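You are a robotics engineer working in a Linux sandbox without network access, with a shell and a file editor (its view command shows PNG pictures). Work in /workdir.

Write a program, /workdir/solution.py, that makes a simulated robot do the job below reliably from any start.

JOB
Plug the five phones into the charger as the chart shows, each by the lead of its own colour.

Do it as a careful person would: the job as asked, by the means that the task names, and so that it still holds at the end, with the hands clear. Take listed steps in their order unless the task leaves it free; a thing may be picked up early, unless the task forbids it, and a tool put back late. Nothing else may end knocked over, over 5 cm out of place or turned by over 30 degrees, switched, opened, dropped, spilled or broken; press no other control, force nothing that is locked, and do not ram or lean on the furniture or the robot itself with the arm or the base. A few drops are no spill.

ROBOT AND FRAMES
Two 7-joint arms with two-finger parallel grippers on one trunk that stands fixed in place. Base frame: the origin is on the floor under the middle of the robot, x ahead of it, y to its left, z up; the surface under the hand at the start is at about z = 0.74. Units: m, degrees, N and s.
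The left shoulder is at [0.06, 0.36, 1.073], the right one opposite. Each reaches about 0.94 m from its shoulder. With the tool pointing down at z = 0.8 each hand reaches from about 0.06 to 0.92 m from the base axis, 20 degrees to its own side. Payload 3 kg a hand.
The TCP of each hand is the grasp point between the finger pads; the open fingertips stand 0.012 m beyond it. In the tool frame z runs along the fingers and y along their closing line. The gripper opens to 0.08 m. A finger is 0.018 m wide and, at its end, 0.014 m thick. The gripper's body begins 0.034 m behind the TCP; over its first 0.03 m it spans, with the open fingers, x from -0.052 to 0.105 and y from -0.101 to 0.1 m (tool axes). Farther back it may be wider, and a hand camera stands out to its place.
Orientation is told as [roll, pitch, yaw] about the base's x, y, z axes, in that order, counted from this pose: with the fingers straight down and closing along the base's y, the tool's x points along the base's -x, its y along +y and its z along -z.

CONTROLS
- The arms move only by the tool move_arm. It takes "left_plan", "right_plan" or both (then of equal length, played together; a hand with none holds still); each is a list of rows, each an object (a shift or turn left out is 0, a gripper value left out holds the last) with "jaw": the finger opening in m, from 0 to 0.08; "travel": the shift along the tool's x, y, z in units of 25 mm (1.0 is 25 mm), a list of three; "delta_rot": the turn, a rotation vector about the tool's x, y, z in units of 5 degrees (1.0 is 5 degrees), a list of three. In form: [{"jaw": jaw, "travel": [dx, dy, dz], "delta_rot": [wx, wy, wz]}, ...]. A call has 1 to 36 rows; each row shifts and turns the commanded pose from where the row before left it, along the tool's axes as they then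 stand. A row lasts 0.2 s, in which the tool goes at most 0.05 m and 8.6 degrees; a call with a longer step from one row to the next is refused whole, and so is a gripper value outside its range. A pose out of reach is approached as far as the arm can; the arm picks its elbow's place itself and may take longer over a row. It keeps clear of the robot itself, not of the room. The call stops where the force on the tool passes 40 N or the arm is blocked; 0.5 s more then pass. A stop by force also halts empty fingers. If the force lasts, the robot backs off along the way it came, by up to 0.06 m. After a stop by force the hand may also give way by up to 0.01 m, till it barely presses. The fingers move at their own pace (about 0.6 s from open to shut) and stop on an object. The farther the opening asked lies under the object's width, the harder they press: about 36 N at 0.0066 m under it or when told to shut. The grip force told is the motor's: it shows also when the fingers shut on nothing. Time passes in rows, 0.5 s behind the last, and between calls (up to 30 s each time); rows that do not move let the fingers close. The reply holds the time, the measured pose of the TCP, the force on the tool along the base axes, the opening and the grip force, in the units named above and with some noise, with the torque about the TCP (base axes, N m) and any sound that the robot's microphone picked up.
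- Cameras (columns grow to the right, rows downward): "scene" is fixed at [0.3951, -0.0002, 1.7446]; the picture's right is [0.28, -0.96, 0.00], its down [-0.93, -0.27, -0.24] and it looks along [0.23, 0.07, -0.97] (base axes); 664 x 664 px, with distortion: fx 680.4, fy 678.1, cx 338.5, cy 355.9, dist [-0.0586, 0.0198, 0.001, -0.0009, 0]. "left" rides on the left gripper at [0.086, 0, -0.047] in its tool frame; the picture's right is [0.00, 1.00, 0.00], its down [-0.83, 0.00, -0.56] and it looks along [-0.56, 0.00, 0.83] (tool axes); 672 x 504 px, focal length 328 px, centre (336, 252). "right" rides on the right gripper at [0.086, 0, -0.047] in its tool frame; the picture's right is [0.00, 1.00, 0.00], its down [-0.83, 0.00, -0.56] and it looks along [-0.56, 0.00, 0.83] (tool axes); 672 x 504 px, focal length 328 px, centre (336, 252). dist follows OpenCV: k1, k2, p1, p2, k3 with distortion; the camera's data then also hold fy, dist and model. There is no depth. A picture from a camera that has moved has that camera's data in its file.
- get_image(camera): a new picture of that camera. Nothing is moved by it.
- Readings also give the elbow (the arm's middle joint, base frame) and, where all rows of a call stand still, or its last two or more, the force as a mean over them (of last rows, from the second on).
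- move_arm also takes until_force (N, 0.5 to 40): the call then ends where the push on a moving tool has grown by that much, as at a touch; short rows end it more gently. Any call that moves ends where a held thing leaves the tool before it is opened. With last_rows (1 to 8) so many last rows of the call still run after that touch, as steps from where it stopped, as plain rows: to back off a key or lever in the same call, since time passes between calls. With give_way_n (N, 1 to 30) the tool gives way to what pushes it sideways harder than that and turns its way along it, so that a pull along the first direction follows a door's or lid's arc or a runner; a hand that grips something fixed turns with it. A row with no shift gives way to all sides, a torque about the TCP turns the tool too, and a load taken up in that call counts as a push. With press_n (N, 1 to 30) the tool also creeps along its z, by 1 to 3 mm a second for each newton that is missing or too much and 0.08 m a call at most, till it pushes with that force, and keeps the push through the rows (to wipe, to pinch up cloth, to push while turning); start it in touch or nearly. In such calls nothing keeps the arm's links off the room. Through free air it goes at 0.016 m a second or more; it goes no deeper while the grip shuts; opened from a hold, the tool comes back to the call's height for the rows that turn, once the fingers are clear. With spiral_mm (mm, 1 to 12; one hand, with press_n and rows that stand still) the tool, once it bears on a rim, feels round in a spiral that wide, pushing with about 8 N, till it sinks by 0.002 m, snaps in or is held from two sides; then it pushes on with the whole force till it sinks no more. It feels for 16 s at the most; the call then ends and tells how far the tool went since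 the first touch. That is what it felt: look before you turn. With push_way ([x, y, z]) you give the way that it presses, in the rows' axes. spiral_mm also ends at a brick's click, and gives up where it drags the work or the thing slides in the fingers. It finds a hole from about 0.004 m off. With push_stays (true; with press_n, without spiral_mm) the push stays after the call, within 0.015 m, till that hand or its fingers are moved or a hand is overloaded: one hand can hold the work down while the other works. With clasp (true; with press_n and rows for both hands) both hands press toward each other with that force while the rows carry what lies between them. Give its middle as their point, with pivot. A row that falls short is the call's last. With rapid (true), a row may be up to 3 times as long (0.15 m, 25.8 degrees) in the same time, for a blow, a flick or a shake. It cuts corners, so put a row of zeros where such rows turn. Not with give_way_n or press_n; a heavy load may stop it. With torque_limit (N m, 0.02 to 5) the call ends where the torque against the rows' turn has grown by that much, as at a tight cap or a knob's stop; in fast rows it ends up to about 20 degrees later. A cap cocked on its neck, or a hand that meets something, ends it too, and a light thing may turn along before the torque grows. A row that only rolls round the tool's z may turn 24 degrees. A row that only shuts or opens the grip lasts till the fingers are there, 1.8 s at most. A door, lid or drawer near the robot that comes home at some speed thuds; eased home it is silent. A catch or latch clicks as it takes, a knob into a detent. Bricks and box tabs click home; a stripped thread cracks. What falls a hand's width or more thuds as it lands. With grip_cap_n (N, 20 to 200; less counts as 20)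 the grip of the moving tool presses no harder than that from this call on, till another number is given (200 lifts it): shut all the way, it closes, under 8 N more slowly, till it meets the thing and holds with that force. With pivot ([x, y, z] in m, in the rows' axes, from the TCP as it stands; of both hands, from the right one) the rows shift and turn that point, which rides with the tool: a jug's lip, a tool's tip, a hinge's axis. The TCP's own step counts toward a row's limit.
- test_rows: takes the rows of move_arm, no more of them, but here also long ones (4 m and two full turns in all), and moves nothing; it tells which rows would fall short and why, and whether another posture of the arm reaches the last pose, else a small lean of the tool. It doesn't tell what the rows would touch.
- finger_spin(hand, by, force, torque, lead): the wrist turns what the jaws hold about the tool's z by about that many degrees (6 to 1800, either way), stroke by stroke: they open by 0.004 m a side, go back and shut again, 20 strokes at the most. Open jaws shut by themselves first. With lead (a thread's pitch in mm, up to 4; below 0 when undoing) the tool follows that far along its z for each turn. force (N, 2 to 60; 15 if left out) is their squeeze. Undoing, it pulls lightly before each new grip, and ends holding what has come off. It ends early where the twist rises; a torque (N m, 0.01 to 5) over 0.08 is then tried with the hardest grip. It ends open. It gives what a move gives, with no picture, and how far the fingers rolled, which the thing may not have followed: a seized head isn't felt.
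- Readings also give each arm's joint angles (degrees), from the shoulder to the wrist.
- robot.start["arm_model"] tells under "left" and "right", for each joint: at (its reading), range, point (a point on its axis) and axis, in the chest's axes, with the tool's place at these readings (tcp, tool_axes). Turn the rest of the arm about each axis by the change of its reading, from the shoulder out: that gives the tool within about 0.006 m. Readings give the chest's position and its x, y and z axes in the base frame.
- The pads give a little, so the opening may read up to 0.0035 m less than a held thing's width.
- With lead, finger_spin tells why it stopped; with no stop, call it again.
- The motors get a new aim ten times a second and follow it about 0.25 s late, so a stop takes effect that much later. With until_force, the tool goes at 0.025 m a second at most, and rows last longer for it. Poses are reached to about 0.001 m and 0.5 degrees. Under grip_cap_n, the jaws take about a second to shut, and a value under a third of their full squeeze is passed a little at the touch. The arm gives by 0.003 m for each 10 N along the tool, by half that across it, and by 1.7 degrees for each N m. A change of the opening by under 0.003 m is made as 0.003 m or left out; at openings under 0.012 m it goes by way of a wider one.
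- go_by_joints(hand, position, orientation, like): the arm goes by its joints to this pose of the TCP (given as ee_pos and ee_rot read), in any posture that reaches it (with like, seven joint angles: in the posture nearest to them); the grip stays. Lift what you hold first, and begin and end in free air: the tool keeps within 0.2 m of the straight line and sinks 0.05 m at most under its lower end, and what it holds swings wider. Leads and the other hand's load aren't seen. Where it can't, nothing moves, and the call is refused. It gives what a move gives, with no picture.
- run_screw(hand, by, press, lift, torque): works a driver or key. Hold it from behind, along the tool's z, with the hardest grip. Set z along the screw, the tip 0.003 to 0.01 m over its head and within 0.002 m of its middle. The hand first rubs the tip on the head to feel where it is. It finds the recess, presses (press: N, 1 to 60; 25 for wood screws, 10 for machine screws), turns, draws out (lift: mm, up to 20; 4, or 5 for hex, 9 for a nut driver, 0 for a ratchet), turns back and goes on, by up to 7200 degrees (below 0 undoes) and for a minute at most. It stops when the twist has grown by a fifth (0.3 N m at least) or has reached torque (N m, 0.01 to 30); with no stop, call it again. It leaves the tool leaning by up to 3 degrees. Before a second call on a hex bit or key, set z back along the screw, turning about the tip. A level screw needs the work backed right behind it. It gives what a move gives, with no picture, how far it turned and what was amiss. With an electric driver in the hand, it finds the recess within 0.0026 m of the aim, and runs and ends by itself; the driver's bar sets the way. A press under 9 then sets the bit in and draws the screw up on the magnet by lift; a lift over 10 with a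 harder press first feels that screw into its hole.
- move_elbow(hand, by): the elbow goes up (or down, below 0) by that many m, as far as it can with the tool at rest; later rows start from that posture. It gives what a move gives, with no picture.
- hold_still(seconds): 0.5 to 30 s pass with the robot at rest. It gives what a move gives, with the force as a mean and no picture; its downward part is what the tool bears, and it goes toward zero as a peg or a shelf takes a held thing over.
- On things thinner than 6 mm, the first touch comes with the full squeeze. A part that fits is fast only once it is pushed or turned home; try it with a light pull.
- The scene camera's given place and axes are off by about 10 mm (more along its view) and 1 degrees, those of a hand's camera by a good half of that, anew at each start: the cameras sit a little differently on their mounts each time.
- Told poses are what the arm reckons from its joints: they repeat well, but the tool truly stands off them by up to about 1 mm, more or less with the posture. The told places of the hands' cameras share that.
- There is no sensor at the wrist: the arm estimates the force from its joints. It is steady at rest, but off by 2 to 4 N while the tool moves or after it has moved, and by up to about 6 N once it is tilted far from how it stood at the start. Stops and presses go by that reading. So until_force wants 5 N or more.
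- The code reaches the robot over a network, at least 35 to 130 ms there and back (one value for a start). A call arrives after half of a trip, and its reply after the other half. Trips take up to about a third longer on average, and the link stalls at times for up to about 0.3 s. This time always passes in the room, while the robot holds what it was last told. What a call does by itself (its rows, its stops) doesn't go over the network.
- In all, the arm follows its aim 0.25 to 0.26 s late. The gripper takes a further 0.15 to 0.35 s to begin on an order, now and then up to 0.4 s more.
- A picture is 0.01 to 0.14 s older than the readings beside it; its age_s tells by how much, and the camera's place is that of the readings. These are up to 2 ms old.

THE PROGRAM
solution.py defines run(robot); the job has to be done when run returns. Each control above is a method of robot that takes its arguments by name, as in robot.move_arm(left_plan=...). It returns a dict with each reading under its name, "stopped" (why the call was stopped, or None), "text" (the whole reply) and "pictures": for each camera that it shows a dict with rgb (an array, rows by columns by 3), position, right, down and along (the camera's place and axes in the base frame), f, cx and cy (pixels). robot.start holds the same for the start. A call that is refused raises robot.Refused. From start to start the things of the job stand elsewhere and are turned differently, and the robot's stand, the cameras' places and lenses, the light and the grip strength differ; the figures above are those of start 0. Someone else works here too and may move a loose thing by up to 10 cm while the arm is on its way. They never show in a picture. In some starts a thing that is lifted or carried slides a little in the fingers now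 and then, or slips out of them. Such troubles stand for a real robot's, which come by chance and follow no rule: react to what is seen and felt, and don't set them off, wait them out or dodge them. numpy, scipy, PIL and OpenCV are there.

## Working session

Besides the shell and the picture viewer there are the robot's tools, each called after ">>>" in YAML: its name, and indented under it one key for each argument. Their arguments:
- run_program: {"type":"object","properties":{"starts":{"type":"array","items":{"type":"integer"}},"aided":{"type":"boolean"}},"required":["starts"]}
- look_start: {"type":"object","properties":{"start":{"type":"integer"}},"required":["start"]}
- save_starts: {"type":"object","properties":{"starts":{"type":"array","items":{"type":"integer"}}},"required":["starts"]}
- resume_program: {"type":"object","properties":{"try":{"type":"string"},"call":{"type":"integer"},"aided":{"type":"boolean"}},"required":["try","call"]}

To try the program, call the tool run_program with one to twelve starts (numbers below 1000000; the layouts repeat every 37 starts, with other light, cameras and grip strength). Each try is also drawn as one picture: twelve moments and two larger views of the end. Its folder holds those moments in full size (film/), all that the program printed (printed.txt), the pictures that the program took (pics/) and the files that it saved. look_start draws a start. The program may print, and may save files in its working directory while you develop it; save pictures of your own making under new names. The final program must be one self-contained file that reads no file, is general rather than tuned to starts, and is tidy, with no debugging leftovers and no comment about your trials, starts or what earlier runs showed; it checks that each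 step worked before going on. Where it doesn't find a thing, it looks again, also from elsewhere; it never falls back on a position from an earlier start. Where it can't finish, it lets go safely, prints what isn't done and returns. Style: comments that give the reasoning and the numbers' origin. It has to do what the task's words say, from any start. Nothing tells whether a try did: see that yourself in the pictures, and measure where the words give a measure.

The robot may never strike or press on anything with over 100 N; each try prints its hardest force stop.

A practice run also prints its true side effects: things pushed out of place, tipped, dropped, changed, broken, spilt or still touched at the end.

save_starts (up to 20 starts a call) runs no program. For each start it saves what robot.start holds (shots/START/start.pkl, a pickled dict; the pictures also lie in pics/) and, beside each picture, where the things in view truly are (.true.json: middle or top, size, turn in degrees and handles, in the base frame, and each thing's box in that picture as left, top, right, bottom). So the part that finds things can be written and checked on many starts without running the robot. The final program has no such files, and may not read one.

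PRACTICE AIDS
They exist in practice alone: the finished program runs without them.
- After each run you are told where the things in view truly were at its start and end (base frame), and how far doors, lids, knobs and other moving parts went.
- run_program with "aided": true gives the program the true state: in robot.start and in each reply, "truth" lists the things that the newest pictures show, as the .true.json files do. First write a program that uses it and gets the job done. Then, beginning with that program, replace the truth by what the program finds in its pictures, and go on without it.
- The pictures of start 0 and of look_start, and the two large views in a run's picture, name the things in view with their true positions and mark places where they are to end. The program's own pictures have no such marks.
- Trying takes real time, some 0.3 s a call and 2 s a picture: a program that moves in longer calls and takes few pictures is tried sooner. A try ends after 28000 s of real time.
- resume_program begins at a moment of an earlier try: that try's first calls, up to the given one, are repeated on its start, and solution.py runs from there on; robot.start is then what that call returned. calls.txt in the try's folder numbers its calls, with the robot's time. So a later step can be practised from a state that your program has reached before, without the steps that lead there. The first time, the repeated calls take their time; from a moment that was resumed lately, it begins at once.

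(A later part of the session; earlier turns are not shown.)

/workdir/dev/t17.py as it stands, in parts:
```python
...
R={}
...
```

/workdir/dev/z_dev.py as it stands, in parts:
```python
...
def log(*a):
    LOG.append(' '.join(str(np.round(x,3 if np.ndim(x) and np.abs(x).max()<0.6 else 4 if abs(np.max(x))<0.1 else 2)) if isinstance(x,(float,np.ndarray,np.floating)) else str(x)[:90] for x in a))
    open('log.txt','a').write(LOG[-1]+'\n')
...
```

```bash
cd /workdir; cat dev/src/i_plan.py
```

```text
# ---------------------------------------------------------------- planning a grasp

# Leaning the fingers ahead draws the hand back from the rack and adds reach; beyond
# 25 degrees the camera would come within 15 mm of the table.
PITCHES = (-10, 0, -18, -25)
BEHIND = 3 * MM        # the fingers behind the body's middle: they stay 4 mm from the rack
SKIM = 1.2 * MM        # the fingertips' height over the table when they take a plug,
HIGH = 4.4 * MM        # when they have to stay above a cord that lies beside it,
LOW = 0.4 * MM         # when they take a cord,
CARRY = 52 * MM        # when they carry a plug: over seated plugs and their cords,
DRAG = 12 * MM         # and when they draw one by its cord: just over the other plugs
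NOISE = 8              # mm2 of a map that need not be a thing
# The lowest edges of the hand in tool axes: body, block before it, camera, fingers.
HAND = MM * np.vstack([grid(*edges).reshape(-1, 3) for edges in (
    ([-22, 0, 22], np.linspace(-101, 101, 41), [-35]),
    ([-53, -42, -31], [-18, 0, 18], [-41]),
    ([88], [-17, 0, 17], [-44]), ([106], [-17, 0, 17], [-62]),
    ([-10, 10], np.linspace(-27, 27, 10), [12]), ([-12, 12], [-37, 37], [-20]))])

# frame: on the table under the fingertips, with the tool's yaw. heading: of what is pinched,
# toward the tongue; width: its width; opening: of the fingers before; tether: how far it may
# be taken from the lead's seated end. cost: 1 is about a move. run_in: how far ahead of
# the frame the fingers come down.
Grasp = namedtuple("Grasp", "arm frame pitch height heading width opening tether cost run_in",
                   defaults=[0.0])
# The ways to pull a cord, in its own axes. A short pull cannot draw another lead tight.
PULLS = np.array([Frame([0, 0, 0], angle).world([-length * MM, 0, 0])
                  for length in (30, 45, 60, 75) for angle in range(-50, 51, 20)])


def tool_pose(frame, pitch, height):
    """The pose that has the fingers' ends over this frame, their lowest edge at this height."""
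    axes = tool_axes(0, pitch, frame.yaw)
    # A finger is 18 mm wide and, shut, ends 12.3 mm beyond the TCP.
    ends = frame.origin + (height + 9 * MM * abs(np.sin(np.radians(pitch)))) * UP
    return ends - 12.3 * MM * axes[:, 2], axes


def clears_rack(tcp, axes, seated):
    """Whether the hand keeps 2 mm from the rack and the seated plugs."""
    x, y, z = (tcp + HAND @ axes.T).T
    heights = [PHONE_TOP * ((x > -2 * MM) & (y > RACK_RIGHT - 3 * MM) & (y < RACK_LEFT + 3 * MM)),
               CHARGER_TOP * ((x > -3 * MM) & (abs(y) < CHARGER_HALF + 5 * MM))]
    heights += [(PORT_Z + 4.5 * MM) * ((x > -0.038) & (abs(y - SOCKETS[socket, 1]) < 0.011))
                for socket in seated]
    height = np.max(heights, axis=0)
    return not np.any((height > 0) & (z < height + 2 * MM))


def way_to_reach(arms, frame, seated, socket=None, pitches=PITCHES):
    """The best arm and pitch that get at this frame, and at the socket too if one is
    given; None if there is none."""
    # From farther round, the shortest turn back would lead through the wrist's stop.
    if abs(frame.yaw) > 165:
        return None
    ways = []
    for rank, pitch in enumerate(pitches):
        poses = [tool_pose(frame, pitch, SKIM)]
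        if not clears_rack(*poses[0], seated):
            continue
        if socket is not None:
            poses.append(tool_pose(Frame([-0.01, SOCKETS[socket, 1], 0]), pitch, PORT_Z))
        for arm in arms:
            spare = min(arm.spare_reach(*pose) for pose in poses)
            if spare > 8 * MM and arm.can_turn(frame.origin, frame.yaw):
                ways.append((0.012 * rank - min(spare, 0.04) - 0.01 * spare, arm, pitch))
    return min(ways, key=lambda way: way[0])[1:] if ways else None


def outline(plug):
    """Points that fill the plug, from its sleeve to the tip of its tongue."""
    length, width, _, tongue = np.array(SHAPES[plug.kind]) / MM
    return plug.frame.world(np.vstack([
        patch((-length / 2, length / 2), (-width / 2, width / 2), 3),
        patch((length / 2, length / 2 + tongue), (2 - width / 2, width / 2 - 2), 3),
        patch((-length / 2 - 8, -length / 2), (-2, 2), 3)]))


def neighbours(socket, seated):
    """The seated plugs that a finger has to pass on the way to this socket."""
    return [other for other in seated if max(socket, other) < PORTS and abs(other - socket) == 1]


def within_tether(places, socket, tether):
    """Whether the fingers can bring what they hold to these places: the cord is long enough,
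    and they are clear of the rack and of the table's edge."""
    x = places[..., 0]
    return (np.linalg.norm(places - SOCKETS[socket], axis=-1) < tether) & (x > -0.3) & (x < -0.04)


class Grasps:
    """The ways to take one plug, as a map shows them.

    mate is the socket of the lead's other end, others are the other loose plugs, and tried
    the places where a grasp was tried before."""

    def __init__(self, arms, table, plug, mate, others, seated, tried):
        self.arms, self.table, self.plug, self.mate = arms, table, plug, mate
        self.seated, self.tried = seated, tried
        self.bodies = np.vstack([np.zeros((0, 3))] + [outline(other) for other in others])
        self.untwisted = next(filter(None, (table.untwisted(plug, other) for other in others)), None)

    def clutter(self, layer, frame, width):
        """What lies on a thing of this width, beside it, and under the fingers (mm2), with
        fingers of 18 by 14 mm and a margin of 1.5 mm; None if they would land on a plug."""
        inner = (width + ROOM) / 2 / MM + 1.5
        x, y, _ = frame.local(self.bodies).T / MM
        if np.any((abs(x) < 10.5) & (abs(y) < inner + 14)):
            return None
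        areas = [self.table.area(layer, frame, (-11, 11), across)
                 for across in (width / 2 / MM - 1, inner, inner + 14)]
        return np.diff(areas, prepend=0)

    def risk(self, frame):
        """The cost of a place where grasps have failed, or where the fingers would press on
        a cord within 65 mm of its socket, which may lever its plug out."""
        x, y, _ = frame.world(patch((-10, 10), (-26, 26), 4)).T
        levers = any(np.any((x > -0.065) & (abs(y - SOCKETS[socket, 1]) < 0.006)) for socket in self.seated)
        return 1.5 * levers + sum(np.linalg.norm(frame.origin - place) < 8 * MM for place in self.tried)

    def tether(self, frame, length):
        """How far from the lead's seated end a point may go that is this length from the plug.
        A seventh of the cord is left for its bends."""
        if self.mate not in self.seated:
            return np.inf
        return max(min(0.85 * (LEAD - length), 0.3), np.linalg.norm(frame.origin - SOCKETS[self.mate]))

    def on_body(self, socket=None):
        """The best grasp on the body, or None. With a socket, one from which the same
        arm can push the plug home."""
        if not self.plug.score:
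            return None
        width, heading = SHAPES[self.plug.kind].width, self.plug.frame.yaw
        layer = self.table.in_the_way(self.plug, 0.04)
        # The fingers are 1 mm too thick for the gap to a neighbour in the charger; far back
        # and high up on the plug they rub least. There they have to be nearly upright.
        narrow = socket is not None and neighbours(socket, self.seated)
        holds = [(BEHIND, PITCHES, 0.3 if narrow else 0.0), (9 * MM, PITCHES[:2], 0.1)]
        # The closing fingers turn a plug by 10 degrees; that can keep the hand off the rack.
        turns = [(0, 0.0), (-10 * np.sign(heading), 0.15)]
        if socket is None:
            holds.append((-5 * MM, PITCHES, 0.2))
            turns.append((-180 * np.sign(heading), 0.3))
        elif len(narrow) == 2:
            holds.pop(0)
        grasps = []
        for (behind, pitches, worse), (turn, skew) in itertools.product(holds, turns):
            frame = Frame(self.plug.frame.world([-behind, 0, 0]), heading + turn)
            clutter = self.clutter(layer, frame, width)
            way = clutter is not None and way_to_reach(self.arms, frame, self.seated, socket, pitches)
            # A cord on the plug would be caught between plug and palm, and be carried along.
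            if not way or socket is not None and clutter[0] > NOISE:
                continue
            over, beside, under = clutter
            cost = worse + skew + 1.5 * (over > NOISE) + beside / 200 + under / 600 + self.risk(frame)
            height = HIGH if narrow or beside + under > NOISE else SKIM
            grasps.append(Grasp(way[0], frame, way[1], height, frame.yaw - 180 * round(turn / 180),
                                width, width + ROOM, self.tether(frame, 0.0), cost))
        return min(grasps, key=lambda grasp: grasp.cost, default=None)

    def from_the_front(self):
        """A grasp on a body that another plug lies against, or None. The fingers come down
        before it and slide back along its sides, which pushes the other one off."""
        frame, width = self.plug.frame, SHAPES[self.plug.kind].width
        if not self.plug.score or self.clutter(self.table.seen, frame, width) is not None:
            return None
        for run_in in np.arange(10, 51, 5) * MM:
            landing = Frame(frame.world([run_in, 0, 0]), frame.yaw)
            clutter = self.clutter(self.table.in_the_way(self.plug, 0.04), landing, width)
            way = clutter is not None and way_to_reach(self.arms, landing, self.seated)
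            if way and way_to_reach(way[:1], frame, self.seated, pitches=way[1:]):
                cost = 0.5 + 6 * run_in + clutter.sum() / 200 + self.risk(landing) + self.risk(frame)
                return Grasp(way[0], frame, way[1], HIGH if clutter.sum() > NOISE else SKIM, frame.yaw,
                             width, width + ROOM, self.tether(frame, 0.0), cost, run_in)
        return None

    def on_cord(self):
        """The best grasp on the cord, near the plug and well away from other cords, or None."""
        best, cord = None, self.table.follow_cord(self.plug)
        for rank, along in enumerate(cord[:45]):
            length = 0.026 + rank * STEP
            # The farther from the plug the cord is taken, the less surely the plug follows.
            least = 0.35 + 6 * length
            if best and best.cost < least:
                break
            tether = self.tether(along, length)
            if not within_tether(along.world(PULLS), self.mate, tether).any():
                continue
            layer = self.table.in_the_way(self.plug, length)
            yaw = wrap(2 * along.yaw) / 2
            bend = abs(wrap(cord[max(rank - 2, 0)].yaw - cord[:rank + 3][-1].yaw))
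            # Taken askew, the cord bends between the fingers, and the hand keeps off the rack.
            for skew in (skew for skew in (0, 18, 36) if skew <= abs(yaw) + 5):
                frame = Frame(along.origin, yaw - skew * np.sign(yaw))
                span = CORD + 18 * MM * np.tan(np.radians(skew))
                clutter = self.clutter(layer, frame, span + 2 * MM)
                if clutter is None or clutter[0] + clutter[1] > NOISE / 2:
                    continue
                way = way_to_reach(self.arms, frame, self.seated, pitches=sorted(PITCHES, key=abs))
                cost = least + skew / 120 + (bend / 80) ** 2 + clutter[2] / 30 + self.risk(frame)
                seen = self.table.at(self.table.seen, frame.origin) > 0.5
                if way and seen and not (best and best.cost < cost):
                    best = Grasp(way[0], frame, way[1], LOW, along.yaw, CORD, span + ROOM, tether, cost)
        return best

    def to_move(self):
        """The best grasp that is good enough to bring the plug to a better place, or None."""
        body = self.on_body() or self.from_the_front()
        # A pull on a twisted cord draws the twist tight, and drags both plugs.
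        cord = None if body and self.untwisted else self.on_cord()
        return min(filter(None, (body, cord)), key=lambda grasp: grasp.cost, default=None)

    def to_untwist(self):
        """The grasp with which a twist can be undone, or None."""
        grasp = self.untwisted and self.to_move
        # 20 mm short of its place, the plug is still across the other one.
        reaches = grasp and within_tether(self.untwisted.origin, self.mate, grasp.tether + 0.02)
        return grasp if reaches and grasp.width > CORD else None

    def to_insert(self, socket):
        """The best grasp to push the plug home with; None if it had better be moved first."""
        grasp = self.on_body(socket)
        return grasp if grasp and grasp.cost < self.to_move.cost + 1 else None


# ---------------------------------------------------------------- planning the order

def cover(places, start, end):
    """How likely (0 to 1) a plug at each of these places is to have a cord in its way that
    leaves the rack at y = start, and whose other end is at y = end."""
    # A lead hangs in a parabola about 0.19 m deep; this is its first half.
    share = np.linspace(0, 1, 30)
    course = np.column_stack([-0.02 - 0.17 * share, start + (end - start) / 2 * (1 - np.sqrt(1 - share))])
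    off = np.linalg.norm(np.asarray(places)[..., None, :2] - course, axis=-1).min(axis=-1)
    # The open fingers take up 26 mm to each side, and a cord lies some 15 mm off that line.
    return np.exp(-(off / 0.04) ** 2)


def swept(y, start, end):
    """How likely a plug at y is to be dragged along by a cord that goes from start to end."""
    return 0.8 * ((y - start) * (y - end) < 0)


def cornered(places):
    """How near (0 to 1) to the rack these places are. There the hand cannot turn, and the
    cords of seated plugs hang in the air."""
    return np.clip((places[..., 0] + 0.1) / 0.04, 0, 1)


def off_goal(goal, places):
    """The cost of these places for a plug that is to go to this frame: 1 at 30 mm from it."""
    return (np.linalg.norm(places - goal.origin, axis=-1) / 0.03) ** 2 + cornered(places)


class Order:
    """What each order of plugging costs: the loose plugs that cords would sweep or cover.

    places are those of the loose plugs, by their sockets; mates pairs the sockets of each lead."""

    def __init__(self, places, mates):
        self.places, self.mates = places, mates
        self.threats = functools.cache(self.threats)
        self.best = functools.cache(self.best)

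    def hazard(self, places, socket, last):
        """How likely plugs at these places are to suffer when this socket is plugged;
        last tells that the lead's other end is in by then."""
        mate, goal = self.mates[socket], SOCKETS[socket, 1]
        start, end = (self.places.get(own, SOCKETS[own])[1] for own in (socket, mate))
        end = SOCKETS[mate, 1] if last else end
        y = places[..., 1]
        # Cords that cross drag each other: on its way to the charger, one may shift plugs 70 mm off.
        on_the_way = (y > min(start, goal) - 0.07) & (y < max(start, goal) + 0.07)
        shifted = (socket < PORTS) * cornered(places) * on_the_way
        return (1 + cornered(places)) * np.max([swept(y, start, goal), cover(places, goal, end),
                                                last * cover(places, end, goal), 0.5 * shifted], axis=0)

    def threats(self, socket, last):
        threats = {own: float(self.hazard(place, socket, last)) for own, place in self.places.items()}
        threats.pop(socket, None)
        if self.mates[socket] in threats:
            # The lead's other end goes along with the cord, unless the rack is in its way.
            place, goal = self.places[self.mates[socket]], SOCKETS[socket, 1]
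            threats[self.mates[socket]] = float(cornered(place) * cover(place, goal, goal))
        return threats

    def threatened(self, socket, seated):
        """The hazard for each plug that is still loose when this socket is plugged."""
        threats = self.threats(socket, self.mates[socket] in seated)
        return {own: hazard for own, hazard in threats.items() if own not in seated}

    def cost(self, socket, seated):
        """The cost of the best order that goes on with this socket."""
        # Carrying one end of a lead pushes its loose end toward the rack. It is hardest to
        # get back from under the charger's close cords, so the phones come first.
        early = (socket < PORTS) * sum(phone not in seated for phone in range(PORTS, len(SOCKETS)))
        wedged = len(neighbours(socket, seated)) == 2
        return (sum(self.threatened(socket, seated).values()) + 0.5 * early + 0.8 * wedged
                + self.best(seated | {socket})[0])

    def best(self, seated):
        """The cost of the best order from here on, and its first socket."""
        return min(((self.cost(socket, seated), socket) for socket in self.mates if socket not in seated),
                   default=(0.0, None))

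    def exposure(self, own, socket, seated, places):
        """What it costs if the plug for the socket own waits at each of these places, in
        the best order that goes on with the given socket."""
        mate, goal = SOCKETS[[self.mates[own], own], 1]
        worst = cover(places, mate, mate)
        while socket != own:
            if socket != self.mates[own]:
                worst = np.maximum(worst, self.hazard(places, socket, self.mates[socket] in seated))
            seated = seated | {socket}
            socket = self.best(seated)[1]
        # From there its own cord will sweep the plugs that are left, and may cross itself.
        y = places[:, 1]
        harm = sum(swept(self.places[other][1], y, goal) for other in self.threatened(own, seated))
        return worst + harm + 0.3 * swept(mate, y, goal) + 0.4 * cornered(places)


def free_spot(arms, table, plug, grasp, socket, mate, seated, exposure):
    """Where the fingers are to put down what they hold, so that the plug lies free, has
    little exposure (a function of places) and can be taken to its socket by one arm.
    None if the fingers can reach no place."""
    layer = table.in_the_way(plug, 0.25)
    if grasp.width == CORD:
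        # The plug follows a pull on its cord by as much.
        places = plug.frame.world(PULLS)
    else:
        # Nearer to the rack the hand has no room; farther off, the cord would hang off the table.
        places = grid(np.arange(-0.2, -0.055, 0.01), np.arange(-0.28, 0.42, 0.01), [0.0]).reshape(-1, 3)
        places = places[abs(np.linalg.norm(places - plug.frame.origin, axis=1) - 0.135) < 0.115]
    root = ([plug.frame] + table.follow_cord(plug)[:18])[-1].world([-0.02, 0, 0])
    spots = []
    for place, risk in zip(places, exposure(places)):
        shift = plug.frame.local(place)
        # The cord is springy: the plug swings with the line from a point farther down it.
        swing = wrap(bearing(place - root) - bearing(plug.frame.origin - root))
        spot = Frame(place, wrap(plug.frame.yaw + np.clip(swing, -45, 45)))
        # Things count three times on the plug's own place, and once where the fingers go.
        clutter = sum(table.area(layer, spot, (-15 - margin, 20 + margin), 15 + margin)
                      for margin in (0, 8, 18))
        cost = clutter / 300 + 4 * np.linalg.norm(shift) + 1.5 * risk + max(abs(spot.yaw) - 30, 0) / 100
        if grasp.width == CORD:
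            goal = Frame(Frame(grasp.frame.origin, grasp.heading).world(shift), grasp.frame.yaw)
        else:
            spot = Frame(place, np.clip(spot.yaw, -25, 25))
            turn = np.clip(spot.yaw - grasp.heading, -110, 110)
            # From a bend narrower than 70 mm the plug springs ahead and outward when it is let go.
            aside = place[1] - SOCKETS[mate, 1]
            spring = (mate in seated and abs(aside) < 0.07) * np.array([15, 9 * np.sign(aside), 0]) * MM
            goal = Frame(spot.world(plug.frame.local(grasp.frame.origin)) - spring, grasp.frame.yaw + turn)
        if within_tether(goal.origin, mate, grasp.tether):
            spots.append((cost, spot, goal))
    reachable = []
    for _, spot, goal in sorted(spots, key=lambda entry: entry[0]):
        if way_to_reach([grasp.arm], goal, seated, pitches=[grasp.pitch]):
            # It may end 12 mm ahead of that place, and turned by 15 degrees.
            if all(way_to_reach(arms, Frame(spot.origin + [0.012, 0, 0], spot.yaw + turn), seated, socket)
                   for turn in (-15, 15)):
                return goal
            reachable.append(goal)
    return reachable[0] if reachable else None
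```

```bash
cd /workdir/dev; for f in t21.py t22.py t23.py t24.py lg.py z_dev.py; do echo "#### $f"; cat $f; done; ls ../runs | tail -80 | tr '\n' ' '
```

```text
#### t21.py
import sys,pickle,glob,cv2,numpy as np
exec(open('/workdir/dev/lib.py').read()) if False else None
ims=[]
for f in sys.argv[2:]:
    d=pickle.load(open(f,'rb')); im=d['pic']['rgb'][...,::-1]
    im=cv2.resize(im[200:420,236:436],None,fx=2,fy=2,interpolation=cv2.INTER_CUBIC)
    cv2.putText(im,'%s %s %s'%(f[-7:-4],d['label'],d['truth'] and d['truth']['tilt']),(4,16),0,0.55,(255,0,255),2); ims.append(im)
cols=int(sys.argv[1])
while len(ims)%cols: ims.append(np.zeros_like(ims[0]))
cv2.imwrite('/workdir/v/a.png',np.vstack([np.hstack(ims[i:i+cols]) for i in range(0,len(ims),cols)]))
#### t22.py
import sys,pickle,glob,cv2,numpy as np
def load(pat='04[4-9]*'):
    D=[]
    for f in sorted(glob.glob('/workdir/runs/%s/probe*.pkl'%pat)):
        d=pickle.load(open(f,'rb')); d['f']=f[14:].replace('/probe',':')[:-4]
        if d['label'] in('before','failed'): D.append(d)
    return D
def sheet(D,cols=8,s=1.4,note=None):
    ims=[]
    for d in D:
        im=d.get('draw',d['pic']['rgb'])[...,::-1]; im=cv2.resize(im[315:455,266:406],None,fx=s,fy=s,interpolation=cv2.INTER_CUBIC)
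        cv2.putText(im,'%s %s'%(d['f'][9:],d['truth'] and d['truth']['tilt']),(2,12),0,0.42,(255,0,255),1)
        if note: cv2.putText(im,note(d),(2,26),0,0.42,(255,0,255),1)
        ims.append(im)
    while len(ims)%cols: ims.append(np.zeros_like(ims[0]))
    cv2.imwrite('/workdir/v/a.png',np.vstack([np.hstack(ims[i:i+cols]) for i in range(0,len(ims),cols)]))
if __name__=='__main__':
    D=load(); print(len(D)); W=[d for d in D if d['colour']=='white']; B=[d for d in D if d['colour']=='blue']
    sheet(W[:32]+B[::2][:16])
#### t23.py
from lib import *
from t22 import load,sheet
def profile(d,delta):
    view=View(in_tool_frame(d['pic']),d['mount']); gp=d['grasp'][0]
    ax=tool_axes(0,gp,0); fwd,up=ax[0],ax[2]   # world x and z in tool axes
    edge=d['tip']-0.009*fwd+0.0045*up
    pinch=np.array([0,0,0.008]); R=Rotation.from_rotvec([0,np.radians(delta),0]).as_matrix()
    e2=pinch+R@(edge-pinch)
    zs=np.arange(-4,4.01,0.25)
    pts=e2+zs[:,None,None]*MM*up+np.arange(-5,5.1,0.5)[None,:,None]*MM*np.array([0,1,0])
    return zs,np.median(lookup(view.rgb.max(axis=2).astype(np.float32),view.project(pts)),axis=1),(e2-edge)@up/MM
if __name__=='__main__':
    D=[d for d in load() if d['tip'] is not None and d['label']=='before']
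    L=[d for d in D if d['truth'] and abs(d['truth']['tilt']-90)<=3]
    print(len(D),len(L))
    for a,b,c,e in ((-2,-1,0.5,2.0),(-2.5,-1.5,0.5,2.5),(-2,-1,1,2.5),(-1.5,-1,1,2)):
      print(a,b,c,e)
      for delta in (-20,-14,-9,-5,0,5,9,14,20):
        R=[];dz=[]
        for d in L:
            zs,p,z=profile(d,delta); dz.append(z)
            R.append(p[(zs>=a)&(zs<=b)].min()/max(p[(zs>=c)&(zs<=e)].min(),1))
        R=np.array(R); print('  ',delta,'dz %.1f'%np.mean(dz),np.percentile(R,[0,5,25,50,75,95,100]).round(2),'pass1.4 %.2f'%np.mean(R>1.4))
#### t24.py
from lib import *
from t22 import load,sheet
D=[d for d in load() if d['tip'] is not None]
import collections
for d in D[:148:3]:
    ax=tool_axes(0,d['grasp'][0],0)
    t=ax@d['tip']; p=d['pic']
    print(d['f'],d['colour'],d['truth'] and d['truth']['tilt'],d['grasp'][:2],(t/MM).round(1),((p['tcp']+p['tool_axes']@d['tip'])/MM).round(1))
#### lg.py
import sys,re
# compact log: one line per move; -q leaves out plain successes
def nums(l): return [float(x) for x in re.findall(r'-?\d+\.?\d*(?:e-?\d+)?',l)]
def lines(d):
    out=[];cur=''
    for l in open(d+'/log.txt'):
        l=l.strip(); w=l.split(); n=nums(l)
        if l.startswith('== survey'): out.append(cur); cur='#%s '%w[2]
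        elif w[0] in('red','green','blue','white','yellow'): cur+='%s%s %d,%d,%d %s%s%s '%(w[0][0],w[1][0].upper(),n[0]*1e3,n[1]*1e3,n[2],'L' if 'left' in l else 'R','' if 'True' in l else ' WAIT',' cord' if n[3]<0.005 else '')
        elif w[0]=='near':
            if n[3]<0.8: cur+='near%s%.2f '%(w[1][0],n[3])
        elif w[0]=='grasp': cur+='%s%s p%d%s%s%s '%('D' if 'True' in l else 'MOVE','' if n[5]>0.005 else 'cord@%d,%d'%(n[0]*1e3,n[1]*1e3),n[3],' high' if n[4]>3 else '',' t%d'%n[2] if abs(n[2])>1 and n[5]>0.005 else '',' c%.1f'%n[6] if n[6]>0.1 else '')
        elif w[0]=='down':
            if 'TOUCH' in l: cur+='TOUCH%.1f '%n[2]
        elif w[0]=='gap':
            if not(0.0115<n[0]<0.0125 or 0.0155<n[0]<0.0166): cur+='gap%.1f '%(n[0]*1e3)
        elif w[0]=='pushed': cur+=('' if n[0]==0==n[1]==n[2] else '(%g,%g,%g)'%(n[0],n[1],n[2]))+('OK%.0f '%n[3] if 'True' in l else 'no%.0f '%n[3])
        elif w[0]=='put': cur+='->%d,%d,%d '%(n[0]*1e3,n[1]*1e3,n[2])
        elif w[0]=='pressed': cur+='%d:%.0f%s '%(n[0],n[1],'SNAP' if 'True' in l else '')
        elif w[0]=='caught': cur+='caught%.0f '%n[0]
        else: cur+='['+l+'] '
    return [x for x in out+[cur] if x]
if __name__=='__main__':
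    for d in sys.argv[1:]:
        if d.startswith('-'): continue
        L=lines(d)
        if '-q' in sys.argv: L=[re.sub(r'^#\d+ (\w\w) \S+ [LR] D p-?\d+ (high |t-?\d+ |c\S+ )*OK\d+ $',r'\1',x) for x in L]
        print(d[5:]+': '+' | '.join(x.strip() for x in L))
#### z_dev.py

import pickle
LOG=[]; SNAPS=[]
def log(*a):
    LOG.append(' '.join(str(np.round(x,3 if np.ndim(x) and np.abs(x).max()<0.6 else 4 if abs(np.max(x))<0.1 else 2)) if isinstance(x,(float,np.ndarray,np.floating)) else str(x)[:90] for x in a))
    open('log.txt','a').write(LOG[-1]+'\n')
def snap(job,views):
    M=job.table; pal=np.array([[0,0,255],[0,220,255],[0,200,0],[255,80,0],[255,255,255]])
    im=np.clip(sum((M.cords[c]+M.bodies[c])[...,None]*pal[i]*0.5 for i,c in enumerate(COLOURS))+M.seen[...,None]*40,0,255).astype(np.uint8)[::-1,::-1].copy()
    px=lambda p:(int(im.shape[1]-(p[1]-M.low[1])/MM),int(im.shape[0]-(p[0]-M.low[0])/MM))
    for (c,k),p in job.plugs.items():
        cv2.line(im,px(p.frame.origin),px(p.frame.world([0.025,0,0])),(255,0,255),1); cv2.putText(im,k[0].upper()+str(int(p.score*100)),px(p.frame.origin+[0,-0.012,0]),0,0.4,(255,0,255),1)
    cv2.putText(im,str(len(SNAPS)),(5,25),0,0.8,(255,255,255),2)
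    cv2.imwrite('map%02d.png'%len(SNAPS),im); log('== survey',len(SNAPS),sorted(job.seated),'t',int(job.arms[0].reply['clock']))
    SNAPS.append(0)
    pickle.dump(dict(last=[(v.picture) for v in views],mounts={a.hand:a.mount for a in job.arms},frames={a.hand:(a.frame.origin,a.frame.yaw) for a in job.arms},sockets=job.sockets),open('state.pkl','wb'))
def finish(job):
    import resource
    if job: print('MB',resource.getrusage(0).ru_maxrss//1024,'moves',sum(job.tries.values()),{k:v for k,v in job.tries.items() if v!=1})
_play=Arm.play
def play(self,rows,**o):
    r=_play(self,rows,**o)
    if r and 'until_force' not in o or r and '40' in r: log('  STOP',r[:200],self.tcp)
    if self.heard('pop'): log('  POP')
    return r
Arm.play=play
037_start62 037_start63 037_start68 037_start79 037_start84 037_start94 037_start97 038_start118 038_start121 038_start128 038_start129 038_start130 038_start131 038_start133 038_start134 039_start155 039_start158 039_start166 039_start167 039_start192 039_start203 040_start192 041_start158 042_start192 043_start158 044_start0 044_start118 044_start37 044_start44 044_start7 044_start81 045_start192 046_start192 047_start158 048_start192 049_start158 050_start192 051_start158 052_start158 053_start158 054_start131 054_start158 054_start166 054_start192 054_start45 054_start57 054_start94 054_start97 055_start222 055_start223 055_start224 055_start225 055_start226 055_start227 055_start228 055_start229 055_start230 055_start231 056_start232 056_start233 056_start234 056_start235 056_start236 056_start237 056_start238 056_start239 056_start240 057_start239 058_start239 059_start241 059_start242 059_start243 059_start244 059_start245 059_start246 059_start247 059_start248 059_start249 059_start250 060_start245 
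```

```bash
cd /workdir; cat dev/src/f_table.py; sed -n 1,40p runs/059_start245/log.txt
```

```text
# ---------------------------------------------------------------- the leads on the table

# A plug's body (length, width, height) and the length of its metal tongue.
Shape = namedtuple("Shape", "length width height tongue")
SHAPES = {"large": Shape(24 * MM, 17 * MM, 9 * MM, 9 * MM),
          "small": Shape(21 * MM, 13 * MM, 8 * MM, 7 * MM)}
CORD = 4 * MM
LEAD = 0.48     # from the middle of one plug to that of the other
STEP = 6 * MM   # between the points at which a cord is followed
ROOM = 7 * MM   # how much wider than a thing the fingers are opened to take it
# frame: on the table under the middle of the body, x along the tongue.
Plug = namedtuple("Plug", "colour kind frame score")


def patch(xs, ys, step=1.5):
    """Points that fill a rectangle on the table, given by its limits in mm."""
    lines = [np.linspace(a, b, max(2, round((b - a) / step) + 1)) for a, b in (xs, ys)]
    return grid(*lines, [0.0]).reshape(-1, 3) * MM


def both_sides(points):
    return np.vstack([points, points * [1, -1, 1]])


def sleeve(plug):
    """The frame where the cord leaves the stiff sleeve behind the plug's body."""
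    return Frame(plug.frame.world([-SHAPES[plug.kind].length / 2 - 8 * MM, 0, 0]), plug.frame.yaw)


class TableMap:
    """The table before the rack as seen from above, put together from some views.

    bodies and cords tell for each cell and colour how surely a plug's body, or any part
    of that lead, lies there; seen tells where the views show the table at all."""

    def __init__(self, views, seated, low, high, cell):
        self.low, self.cell = np.array(low, float), cell
        self.ground = grid(np.arange(low[0], high[0], cell), np.arange(low[1], high[1], cell),
                           [0.0])[:, :, 0]
        shape = self.ground.shape[:2]
        bodies, cords = (np.zeros(shape + (5,), np.float32) for _ in range(2))
        steepest = np.zeros(shape)
        for view in views:
            steep = unit(view.position - self.ground)[..., 2] * self.shown(view, seated)
            better = steep > steepest
            if better.any():
                bodies[better], cords[better] = (layer[better] for layer in self.layers(view, steep > 0))
                steepest[better] = steep[better]
        self.seen = (steepest > 0).astype(np.float32)
        self.bodies, self.cords = ({colour: layers[..., i].copy() for i, colour in enumerate(COLOURS)}
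                                   for layers in (bodies, cords))
        self.followed = {}
        self.others = {colour: np.delete(cords, i, axis=2).max(axis=2) for i, colour in enumerate(COLOURS)}

    def shown(self, view, seated):
        """The cells that neither the fingers, the rack nor a seated plug hide."""
        points = self.ground + 4 * MM * UP
        x, y, _ = np.moveaxis(self.ground, -1, 0)
        hidden = behind_fingers(view, points) | ((x > -MM) & (y > RACK_RIGHT) & (y < RACK_LEFT))
        for z in PORT_Z + np.array([-4, 4]) * MM:
            x, y, _ = np.moveaxis(view.on_level(view.project(points), z), -1, 0)
            for socket in seated:
                hidden |= (x > -0.028) & (abs(y - SOCKETS[socket, 1]) < 0.011)
        return view.sees(points) & ~hidden

    def layers(self, view, shown):
        rgb = balanced(view, self.ground[shown][::7])
        tint = tints(rgb)
        foot, cord, top = (view.project(self.ground + z * MM * UP) for z in (2.0, 3.5, 7.5))
        # A body fills its footprint from foot to top; asking for both takes away the
        # sides that a slanting view shows.
        bodies = np.minimum(lookup(tint, foot), lookup(tint, top))
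        return (np.dstack([bodies, self.whiteness(lookup(rgb, top), shown)]),
                np.dstack([lookup(tint, cord), self.whiteness(lookup(rgb, cord), shown)]))

    def whiteness(self, rgb, shown):
        """The top of a white lead is a quarter brighter than the bare table round it."""
        pale = rgb.min(axis=2)
        grey = shown & (pale > 0.82 * rgb.max(axis=2))
        bare = grey & (pale > 0.3)
        sigma = 9 * MM / self.cell
        for tolerance in (0.25, 0.1, 0.06):
            weight = bare.astype(np.float32)
            ratio = pale * (blur(weight, sigma) + 0.02) / (blur(weight * pale, sigma) + 0.02)
            bare = grey & (abs(ratio - 1) < tolerance)
        return np.clip((ratio - 1.05) / 0.09, 0, 1) * grey

    def at(self, layer, points):
        return lookup(layer, (points[..., 1::-1] - self.low[::-1]) / self.cell)

    def best_fit(self, colour, kind, layers, places, yaws):
        """The plug that fits best among these places and headings; one in full view scores 0.9."""
        body, cord, may_be_body, may_be_cord = layers
        length, width = (size / 2 / MM for size in SHAPES[kind][:2])
        along, across = (1 - length, length - 1), (1.5 - width, width - 1.5)
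        parts = [(0.3, may_be_body, patch(along, across, 4)),
                 (0.35, may_be_body, both_sides(patch(along, (width - 2, width - 0.6), 2.5))),
                 (-0.35, body, both_sides(patch(along, (width + 0.6, width + 2), 2.5))),
                 (0.15, may_be_body, patch((length - 2, length - 0.6), across, 2)),
                 (-0.2, body, patch((length + 0.6, length + 2), across, 2)),
                 # The cord leaves at the back, between two shoulders, and not in front.
                 (-0.15, body, both_sides(patch((-length - 3, -length - 1), (4, width), 2))),
                 (0.2, may_be_cord, patch((-length - 22, -length - 4), (-0.5, 0.5), 3)),
                 (-0.2, cord, patch((length + 10, length + 20), (-0.5, 0.5), 3))]
        turns = Rotation.from_euler("z", yaws, degrees=True).as_matrix().transpose(0, 2, 1)
        scores = sum(weight * self.at(layer, places[:, None, None] + points @ turns).mean(axis=2)
                     for weight, layer, points in parts)
        # The best fits lie on a small plateau; its middle is the plug's place.
        i, j = np.unravel_index(scores.argmax(), scores.shape)
        rows, cols = np.nonzero(scores > scores[i, j] - 0.01)
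        near = abs(wrap(yaws[cols] - yaws[j])) < 15
        yaw = yaws[j] + wrap(yaws[cols[near]] - yaws[j]).mean()
        return Plug(colour, kind, Frame(places[rows[near]].mean(axis=0), wrap(yaw)), scores[i, j])

    def plugs(self, colour, kinds):
        """What looks like a plug of this colour and one of these kinds, the likeliest first."""
        body, cord = self.bodies[colour], self.cords[colour]
        # Under another lead, or out of view, there may be a plug or not.
        unknown = 0.55 * np.maximum(self.others[colour], 1 - self.seen)
        layers = body, cord, np.maximum(body, unknown), np.maximum(cord, unknown)
        # A cord is too thin to fill more than 0.4 of this blur.
        bulk = blur(body, 4 * MM / self.cell)
        found = []
        for _ in range(6):
            peak = np.unravel_index(bulk.argmax(), bulk.shape)
            if bulk[peak] < 0.45:
                break
            centre = self.ground[peak]
            bulk[np.linalg.norm(self.ground - centre, axis=2) < 12 * MM] = 0
            fits = []
            for kind in kinds:
                fit = self.best_fit(colour, kind, layers, centre + patch((-7.5, 7.5), (-7.5, 7.5)),
                                    np.arange(-180.0, 180, 10))
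                places = fit.frame.world(patch((-2, 2), (-1.5, 1.5), 0.5))
                fits.append(self.best_fit(colour, kind, layers, places,
                                          fit.frame.yaw + np.arange(-9.0, 9.1, 1.5)))
            found.append(max(fits, key=lambda plug: plug.score))
        kept = []
        for plug in sorted(found, key=lambda plug: -plug.score):
            if all(distance(plug.frame, other.frame) > 12 * MM for other in kept):
                kept.append(plug)
        return kept

    def trace(self, colour, starts):
        """Frames on the cord of this colour, STEP apart, from one of the frames in starts
        backward as far as it is seen. Many ways are tried side by side, so that the cord
        is found again behind a crossing."""
        seen = np.clip(2 * blur(self.cords[colour], 1.5 * MM / self.cell), 0, 1.5)
        # A step on the cord gains up to 0.8, a hidden one loses 0.2, one on bare table 0.7.
        gain = np.maximum(seen - 0.7, 0.5 * np.maximum(self.others[colour], 1 - self.seen) - 0.7)
        # 36 degrees in a step is a bend of 10 mm radius, the tightest that a cord takes.
        turns = np.arange(-36.0, 36.1, 6)
        paths = np.array([[[*start.origin[:2], start.yaw]] for start in starts])
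        scores, best = np.zeros(len(paths)), (0.0, paths[0])
        for _ in range(round(LEAD / STEP)):
            yaws = paths[:, -1, 2:] + turns
            ways = np.stack([np.cos(np.radians(yaws)), np.sin(np.radians(yaws))], axis=-1)
            places = paths[:, -1:, :2] - STEP * ways
            # A stretch that was passed before does not count again.
            passed = np.linalg.norm(places[:, :, None] - paths[:, None, :-2, :2], axis=-1) <= 5 * MM
            gained = np.where(passed.any(axis=-1), -0.7, self.at(gain, places))
            new = (scores[:, None] + gained - (turns / 36) ** 2).ravel()
            ends = np.dstack([places, yaws]).reshape(-1, 3)
            # Of the ways that end alike, within 2 mm and 12 degrees, the best one goes on.
            order = np.argsort(-new)
            _, firsts = np.unique(ends[order] // [2 * MM, 2 * MM, 12], axis=0, return_index=True)
            keep = order[np.sort(firsts)[:80]]
            paths, scores = np.hstack([paths[keep // len(turns)], ends[keep, None]]), new[keep]
            best = max(best, (scores[0], paths[0]), key=lambda entry: entry[0])
            if scores[0] < best[0] - 5:
                break
        path = best[1]
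        yaws = (path[1:, 2] + np.r_[path[2:, 2], path[-1, 2]][:len(path) - 1]) / 2
        return [Frame([x, y, 0], wrap(yaw)) for (x, y, _), yaw in zip(path[1:], yaws)]

    def follow_cord(self, plug):
        """The frames on a plug's cord; they point to the plug."""
        if plug not in self.followed:
            self.followed[plug] = self.trace(plug.colour, [sleeve(plug)])
        return self.followed[plug]

    def far_end(self, colour, kind, starts):
        """A stand-in for a plug that cannot be made out: the end of its cord, followed from
        the lead's other end. None if much of the cord is not seen either."""
        frames = self.trace(colour, starts)
        if len(frames) * STEP > LEAD - 0.14:
            return Plug(colour, kind, Frame(frames[-1].origin, wrap(frames[-1].yaw + 180)), 0.0)
        return None

    def passes_under(self, plug, colour):
        """The first frame at which the plug's cord passes under the lead of this colour; None
        if there is none within 0.12 m of the plug."""
        for frame in self.follow_cord(plug)[:17]:
            points = frame.world(patch((-2, 2), (0, 0), 2))
            if np.any(self.at(self.cords[colour], points) > self.at(self.cords[plug.colour], points) + 0.3):
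                return frame
        return None

    def untwisted(self, plug, other):
        """Where to lay a plug whose cord goes over that of a nearby one, and then back under
        it. None if their cords are not twisted in that way."""
        if plug.colour == other.colour or distance(plug.frame, other.frame) > 0.06:
            return None
        over, under = self.passes_under(other, plug.colour), self.passes_under(plug, other.colour)
        if not (over and under and distance(over, plug.frame) < distance(under, plug.frame)):
            return None
        # It belongs on the side where its cord comes out from under the other one; 50 mm off,
        # there is room for a finger between them.
        above = min(self.follow_cord(other), key=lambda frame: distance(frame, under))
        return Frame(other.frame.world([0, np.copysign(0.05, wrap(under.yaw - above.yaw)), 0]))

    def in_the_way(self, plug, length):
        """Where anything lies but this plug and that length of its cord."""
        mine = np.zeros(self.seen.shape, np.uint8)
        cord = [frame.origin for frame in self.follow_cord(plug)[:round(length / STEP)]]
        # A slanting view smears a plug to 28 mm across, and its cord to 12.
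        for line, width in ((plug.frame.world([[-0.01, 0, 0], [0.01, 0, 0]]), 28 * MM),
                            (np.array([plug.frame.origin] + cord), 12 * MM)):
            cells = np.int32((line[:, 1::-1] - self.low[::-1]) / self.cell)
            cv2.polylines(mine, [cells], False, 1, round(width / self.cell))
        return np.maximum(self.others[plug.colour], self.cords[plug.colour] * (1 - mine))

    def area(self, layer, frame, along, across):
        """The area (mm2) that the layer covers of a rectangle in this frame, given by
        its limits along and its half width, in mm."""
        covered = self.at(layer, frame.world(patch(along, (-across, across)))) > 0.5
        return covered.mean() * (along[1] - along[0]) * 2 * across


def is_plugged(views, socket, colour, kind):
    """Whether the views show a plug of this colour in the socket; None if none shows the place."""
    shape = SHAPES[kind]
    # From where the cameras look, the back of a plug is seen against wood or the dark charger.
    back = patch((3 - shape.length / MM, 9 - shape.length / MM), (-3.5, 3.5))
    back += SOCKETS[socket] + shape.height / 2 * UP
    views = [view for view in views if view.sees(back).all() and not behind_fingers(view, back).any()]
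    if not views:
        return None
    view = min(views, key=lambda v: abs(v.position[1] - SOCKETS[socket, 1]))
    rgb = lookup(balanced(view, table_before(view.position[1])), view.project(back))
    if colour == "white":
        return bool(np.mean(rgb.min(axis=1) > np.maximum(0.55, 0.8 * rgb.max(axis=1))) > 0.5)
    return bool(tints(rgb[None])[..., COLOURS.index(colour)].mean() > 0.5)
== survey 0 [] t 72
red small [-0.114  0.317] -24.25 left True 0.013 0.0
  near large [-0.141  0.26 ] -24.5 0.98 pitch 15
  near small [-0.114  0.318] -23.75 0.97 pitch 15
  grasp True [-0.117  0.319] 0.0 -10 1.2 0.013 0.0
  down [-0.533  0.123  0.206] None
  gap 0.0121
  pushed 0 0 0 [ 6.81 -0.18 -0.1 ] True
== survey 1 [5] t 109
yellow small [-0.157  0.172] 7.5 left True 0.013 0.0
  near small [-0.158  0.172] 7.75 0.97 pitch 15
  grasp True [-0.161  0.172] 0.0 -10 1.2 0.013 0.0
  down [-0.084 -0.069 -0.194] None
  gap 0.0121
  pushed 0 0 0 [ 7.31 -0.28 -0.3 ] True
== survey 2 [5, 6] t 147
white small [-0.062 -0.249] 23.38 right True 0.013 0.0
  near large [-0.087 -0.189] 21.5 0.89 pitch 15
  near small [-0.063 -0.248] 22.0 0.88 pitch 15
  grasp True [-0.065 -0.249] 0.0 -10 1.2 0.013 0.0
  down [-0.371  0.123 -0.153] None
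  gap 0.0121
  pushed 0 0 0 [ 6.55  0.09 -0.68] True
== survey 3 [5, 6, 9] t 187
blue small [-0.052 -0.026] 10.75 right True 0.013 0.0
  near small [-0.052 -0.025] 10.75 0.96 pitch 15
  grasp True [-0.055 -0.026] 0.0 -10 1.2 0.013 0.0
  down [ 0.02  -0.095  0.547] None
  gap 0.0121
  pushed 0 0 0 [7.36 0.39 0.06] True
== survey 4 [5, 6, 8, 9] t 230
yellow large [-0.144  0.107] -30.75 right False 0.017 0.0
  near large [-0.145  0.107] -31.0 0.93 pitch 15
  grasp False [-0.147  0.109] 0.0 -10 1.2 0.017 0.0
  down [ 0.12 -0.48 -1.35] None
  gap 0.0161
  put down at [-0.123  0.071] -25.0
  carried [ 0.83 -0.17] None
== survey 5 [5, 6, 8, 9] t 265
green small [-0.065  0.136] 34.5 right True 0.013 0.0
```

```bash
cd /workdir/dev; cat > t25.py <<'EOF'
import glob,re,collections,numpy as np,os
Y=dict(red=(60,313),green=(30,145),yellow=(0,229),white=(-30,-229),blue=(-60,-145))
S=dict(red=(0,5),green=(1,7),yellow=(2,6),white=(3,9),blue=(4,8))
def nums(l): return [float(x) for x in re.findall(r'-?\d+\.?\d*(?:e-?\d+)?',l)]
seen=set(); R=[]
for d in sorted(glob.glob('../runs/0[3-6]*'),reverse=True):
    if not os.path.exists(d+'/log.txt'): continue
    L=open(d+'/log.txt').read().splitlines()
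    if not L or not L[0].startswith('== survey 0 [] '): continue
    moves=collections.defaultdict(list)
    for l in L:
        w=l.split()
        if l.startswith('== survey'): seated=eval(''.join(w[3:-2])); n=int(w[2])
        elif w[0] in Y:
            x,y=np.array(nums(l)[:2])*1e3; c=w[0]; cur=dict(n=n,x=x,y=y,trap=[],hook=[],gap=None,ok=False)
            if w[1]=='large':
                for q in Y:
                    if q!=c and set(S[q])<=set(seated):
                        a,b=sorted(Y[q]); ins=lambda v:a<v<b
                        u=(y-(a+b)/2)/((b-a)/2); inside=abs(u)<1 and x>-20-190*(1-u**4)
                        if inside!=ins(Y[c][0]):
                            (cur['trap'] if ins(Y[c][0])==ins(Y[c][1]) else cur['hook']).append(q[0])
                moves[c].append(cur)
        elif w[0]=='gap': cur['gap']=nums(l)[0]*1e3
        elif w[0]=='pushed' and 'True' in l: cur['ok']=True
    for c,M in moves.items():
        i=next((i for i,m in enumerate(M) if m['trap']),None); j=next((i for i,m in enumerate(M) if m['hook']),None)
        kind='trap' if i is not None else 'half' if j is not None else 'free'
        k=i if i is not None else j if j is not None else 0
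        R.append((kind,d[8:],c,len(M)-k,M[k],any(m['gap'] and m['gap']>16.8 for m in M),M[-1]['ok']))
for kind in('free','half','trap'):
    r=[x for x in R if x[0]==kind]; print(kind,len(r),'moves',np.bincount([min(x[3],8) for x in r]),'wide',sum(x[5] for x in r),'notok',sum(not x[6] for x in r))
for x in R:
    if x[0]=='trap' or x[5] or x[3]>3: print(x[0],x[1],x[2],x[3],'#%d %d,%d'%(x[4]['n'],x[4]['x'],x[4]['y']),''.join(x[4]['trap']),'/',''.join(x[4]['hook']),'WIDE'*x[5],'' if x[6] else 'NOT')
print(len({x[1] for x in R}))
EOF
python3 t25.py
```

```text
free 249 moves [  0 134  83  24   6   1   0   0   1] wide 1 notok 8
half 69 moves [ 0 61  5  2  0  0  0  0  1] wide 1 notok 2
trap 70 moves [ 0 46  9  3  4  0  0  1  7] wide 1 notok 7
trap 059_start247 green 2 #12 -61,-20 y /   
trap 059_start247 blue 1 #10 -56,58 w /   
trap 059_start245 yellow 7 #34 -37,49 g /   
trap 059_start245 blue 23 #11 -90,118 yw /  WIDE NOT
trap 059_start245 green 1 #32 -188,-44 y /   
trap 059_start244 blue 1 #14 -159,-14 w /   
trap 059_start244 green 1 #10 -78,-49 y /   
trap 059_start243 green 1 #9 -123,-11 y /   
free 059_start242 white 4 #4 -17,-157  /   
trap 059_start242 yellow 1 #14 -139,90 g /   
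trap 059_start241 blue 2 #14 -106,2 w /   
free 054_start97 yellow 5 #4 -144,107  /   
trap 054_start97 blue 2 #11 -110,97 yw /   
trap 054_start97 green 3 #14 -141,-68 w /   
trap 054_start57 yellow 1 #13 -139,89 g /   
trap 054_start45 blue 1 #12 -144,-11 w /   
trap 054_start192 blue 1 #12 -101,79 gw /   
trap 054_start166 blue 23 #10 -89,167 w /   NOT
trap 054_start166 yellow 11 #23 -107,69 g /   
free 054_start158 yellow 4 #5 -157,64  /   
trap 054_start131 yellow 1 #12 -157,98 g /   
trap 039_start203 blue 4 #8 -104,17 w /   
trap 039_start203 yellow 4 #16 -44,-36 w /   
trap 039_start203 green 4 #12 -32,-64 yw /   
trap 039_start192 blue 1 #10 -99,80 gw /   
half 039_start192 red 24 #12 -77,270  / gy WIDE NOT
trap 039_start167 blue 3 #14 -80,2 w /   
trap 039_start166 blue 2 #8 -111,-10 w /   
free 039_start158 yellow 24 #5 -158,65  /  WIDE NOT
trap 039_start155 blue 1 #10 -100,80 gw /   
trap 038_start134 blue 1 #12 -77,101 yw /   
trap 038_start134 green 1 #14 -134,-44 y /   
trap 038_start133 blue 1 #14 -169,-15 w /   
trap 038_start133 green 1 #10 -105,-65 y /   
free 038_start131 white 4 #4 -18,-157  /   
trap 038_start131 blue 2 #17 -114,42 gyw /   
trap 038_start130 blue 1 #14 -89,5 w /   
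trap 038_start129 blue 11 #8 -105,17 w /   
trap 038_start129 yellow 8 #12 -88,-49 w /   
trap 038_start128 blue 1 #12 -116,-29 w /   
trap 038_start118 blue 1 #10 -100,80 gw /   
trap 037_start97 blue 4 #10 -79,103 w /   
trap 037_start97 green 1 #14 -106,-29 y /   
trap 037_start94 white 1 #12 -58,-107 b /   
trap 037_start94 yellow 1 #14 -139,90 g /   
trap 037_start84 blue 1 #21 -95,1 w /   
trap 037_start79 yellow 1 #13 -146,79 g /   
trap 037_start68 yellow 1 #12 -108,109 g /   
trap 037_start62 green 1 #13 -81,-25 y /   
trap 037_start62 blue 1 #11 -70,59 w /   
trap 036_start81 blue 1 #10 -98,80 gw /   
trap 036_start56 blue 1 #14 -93,-2 w /   
trap 036_start50 blue 1 #13 -126,7 w /   
trap 036_start48 blue 1 #11 -114,4 w /   
trap 033_start46 green 1 #12 -120,-11 y /   
trap 033_start45 blue 1 #12 -151,-24 w /   
trap 033_start44 green 13 #13 -156,-23 y /   NOT
trap 033_start44 blue 14 #9 -101,-5 w /   NOT
trap 033_start42 yellow 1 #14 -170,96 g /   
trap 033_start41 green 2 #14 -123,-73 yw /   
trap 033_start41 blue 3 #11 -108,36 w /   
trap 033_start39 white 1 #8 -105,-113 b /   
trap 032_start69 blue 1 #12 -170,23 w /   
trap 032_start67 blue 1 #12 -147,-14 w /   
trap 032_start60 blue 1 #12 -131,-15 w /   
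trap 032_start59 blue 1 #12 -105,53 gw /   
trap 032_start54 blue 1 #13 -145,-4 w /   
trap 032_start35 green 2 #10 -127,-78 b /   
trap 032_start34 blue 1 #12 -119,-9 w /   
trap 031_start60 blue 1 #10 -128,62 w /   NOT
free 031_start59 yellow 4 #4 -102,127  /   
trap 031_start59 green 1 #14 -86,-60 y /   NOT
trap 031_start57 blue 2 #17 -132,40 yw /   
free 031_start55 yellow 4 #6 -142,88  /   
trap 031_start55 blue 2 #12 -48,66 w /   
trap 031_start54 blue 1 #13 -136,-6 w /   
free 031_start35 white 4 #2 -55,-218  /   
trap 031_start35 green 1 #11 -124,-80 b /   NOT
trap 031_start34 blue 1 #13 -117,-8 w /   
78
```

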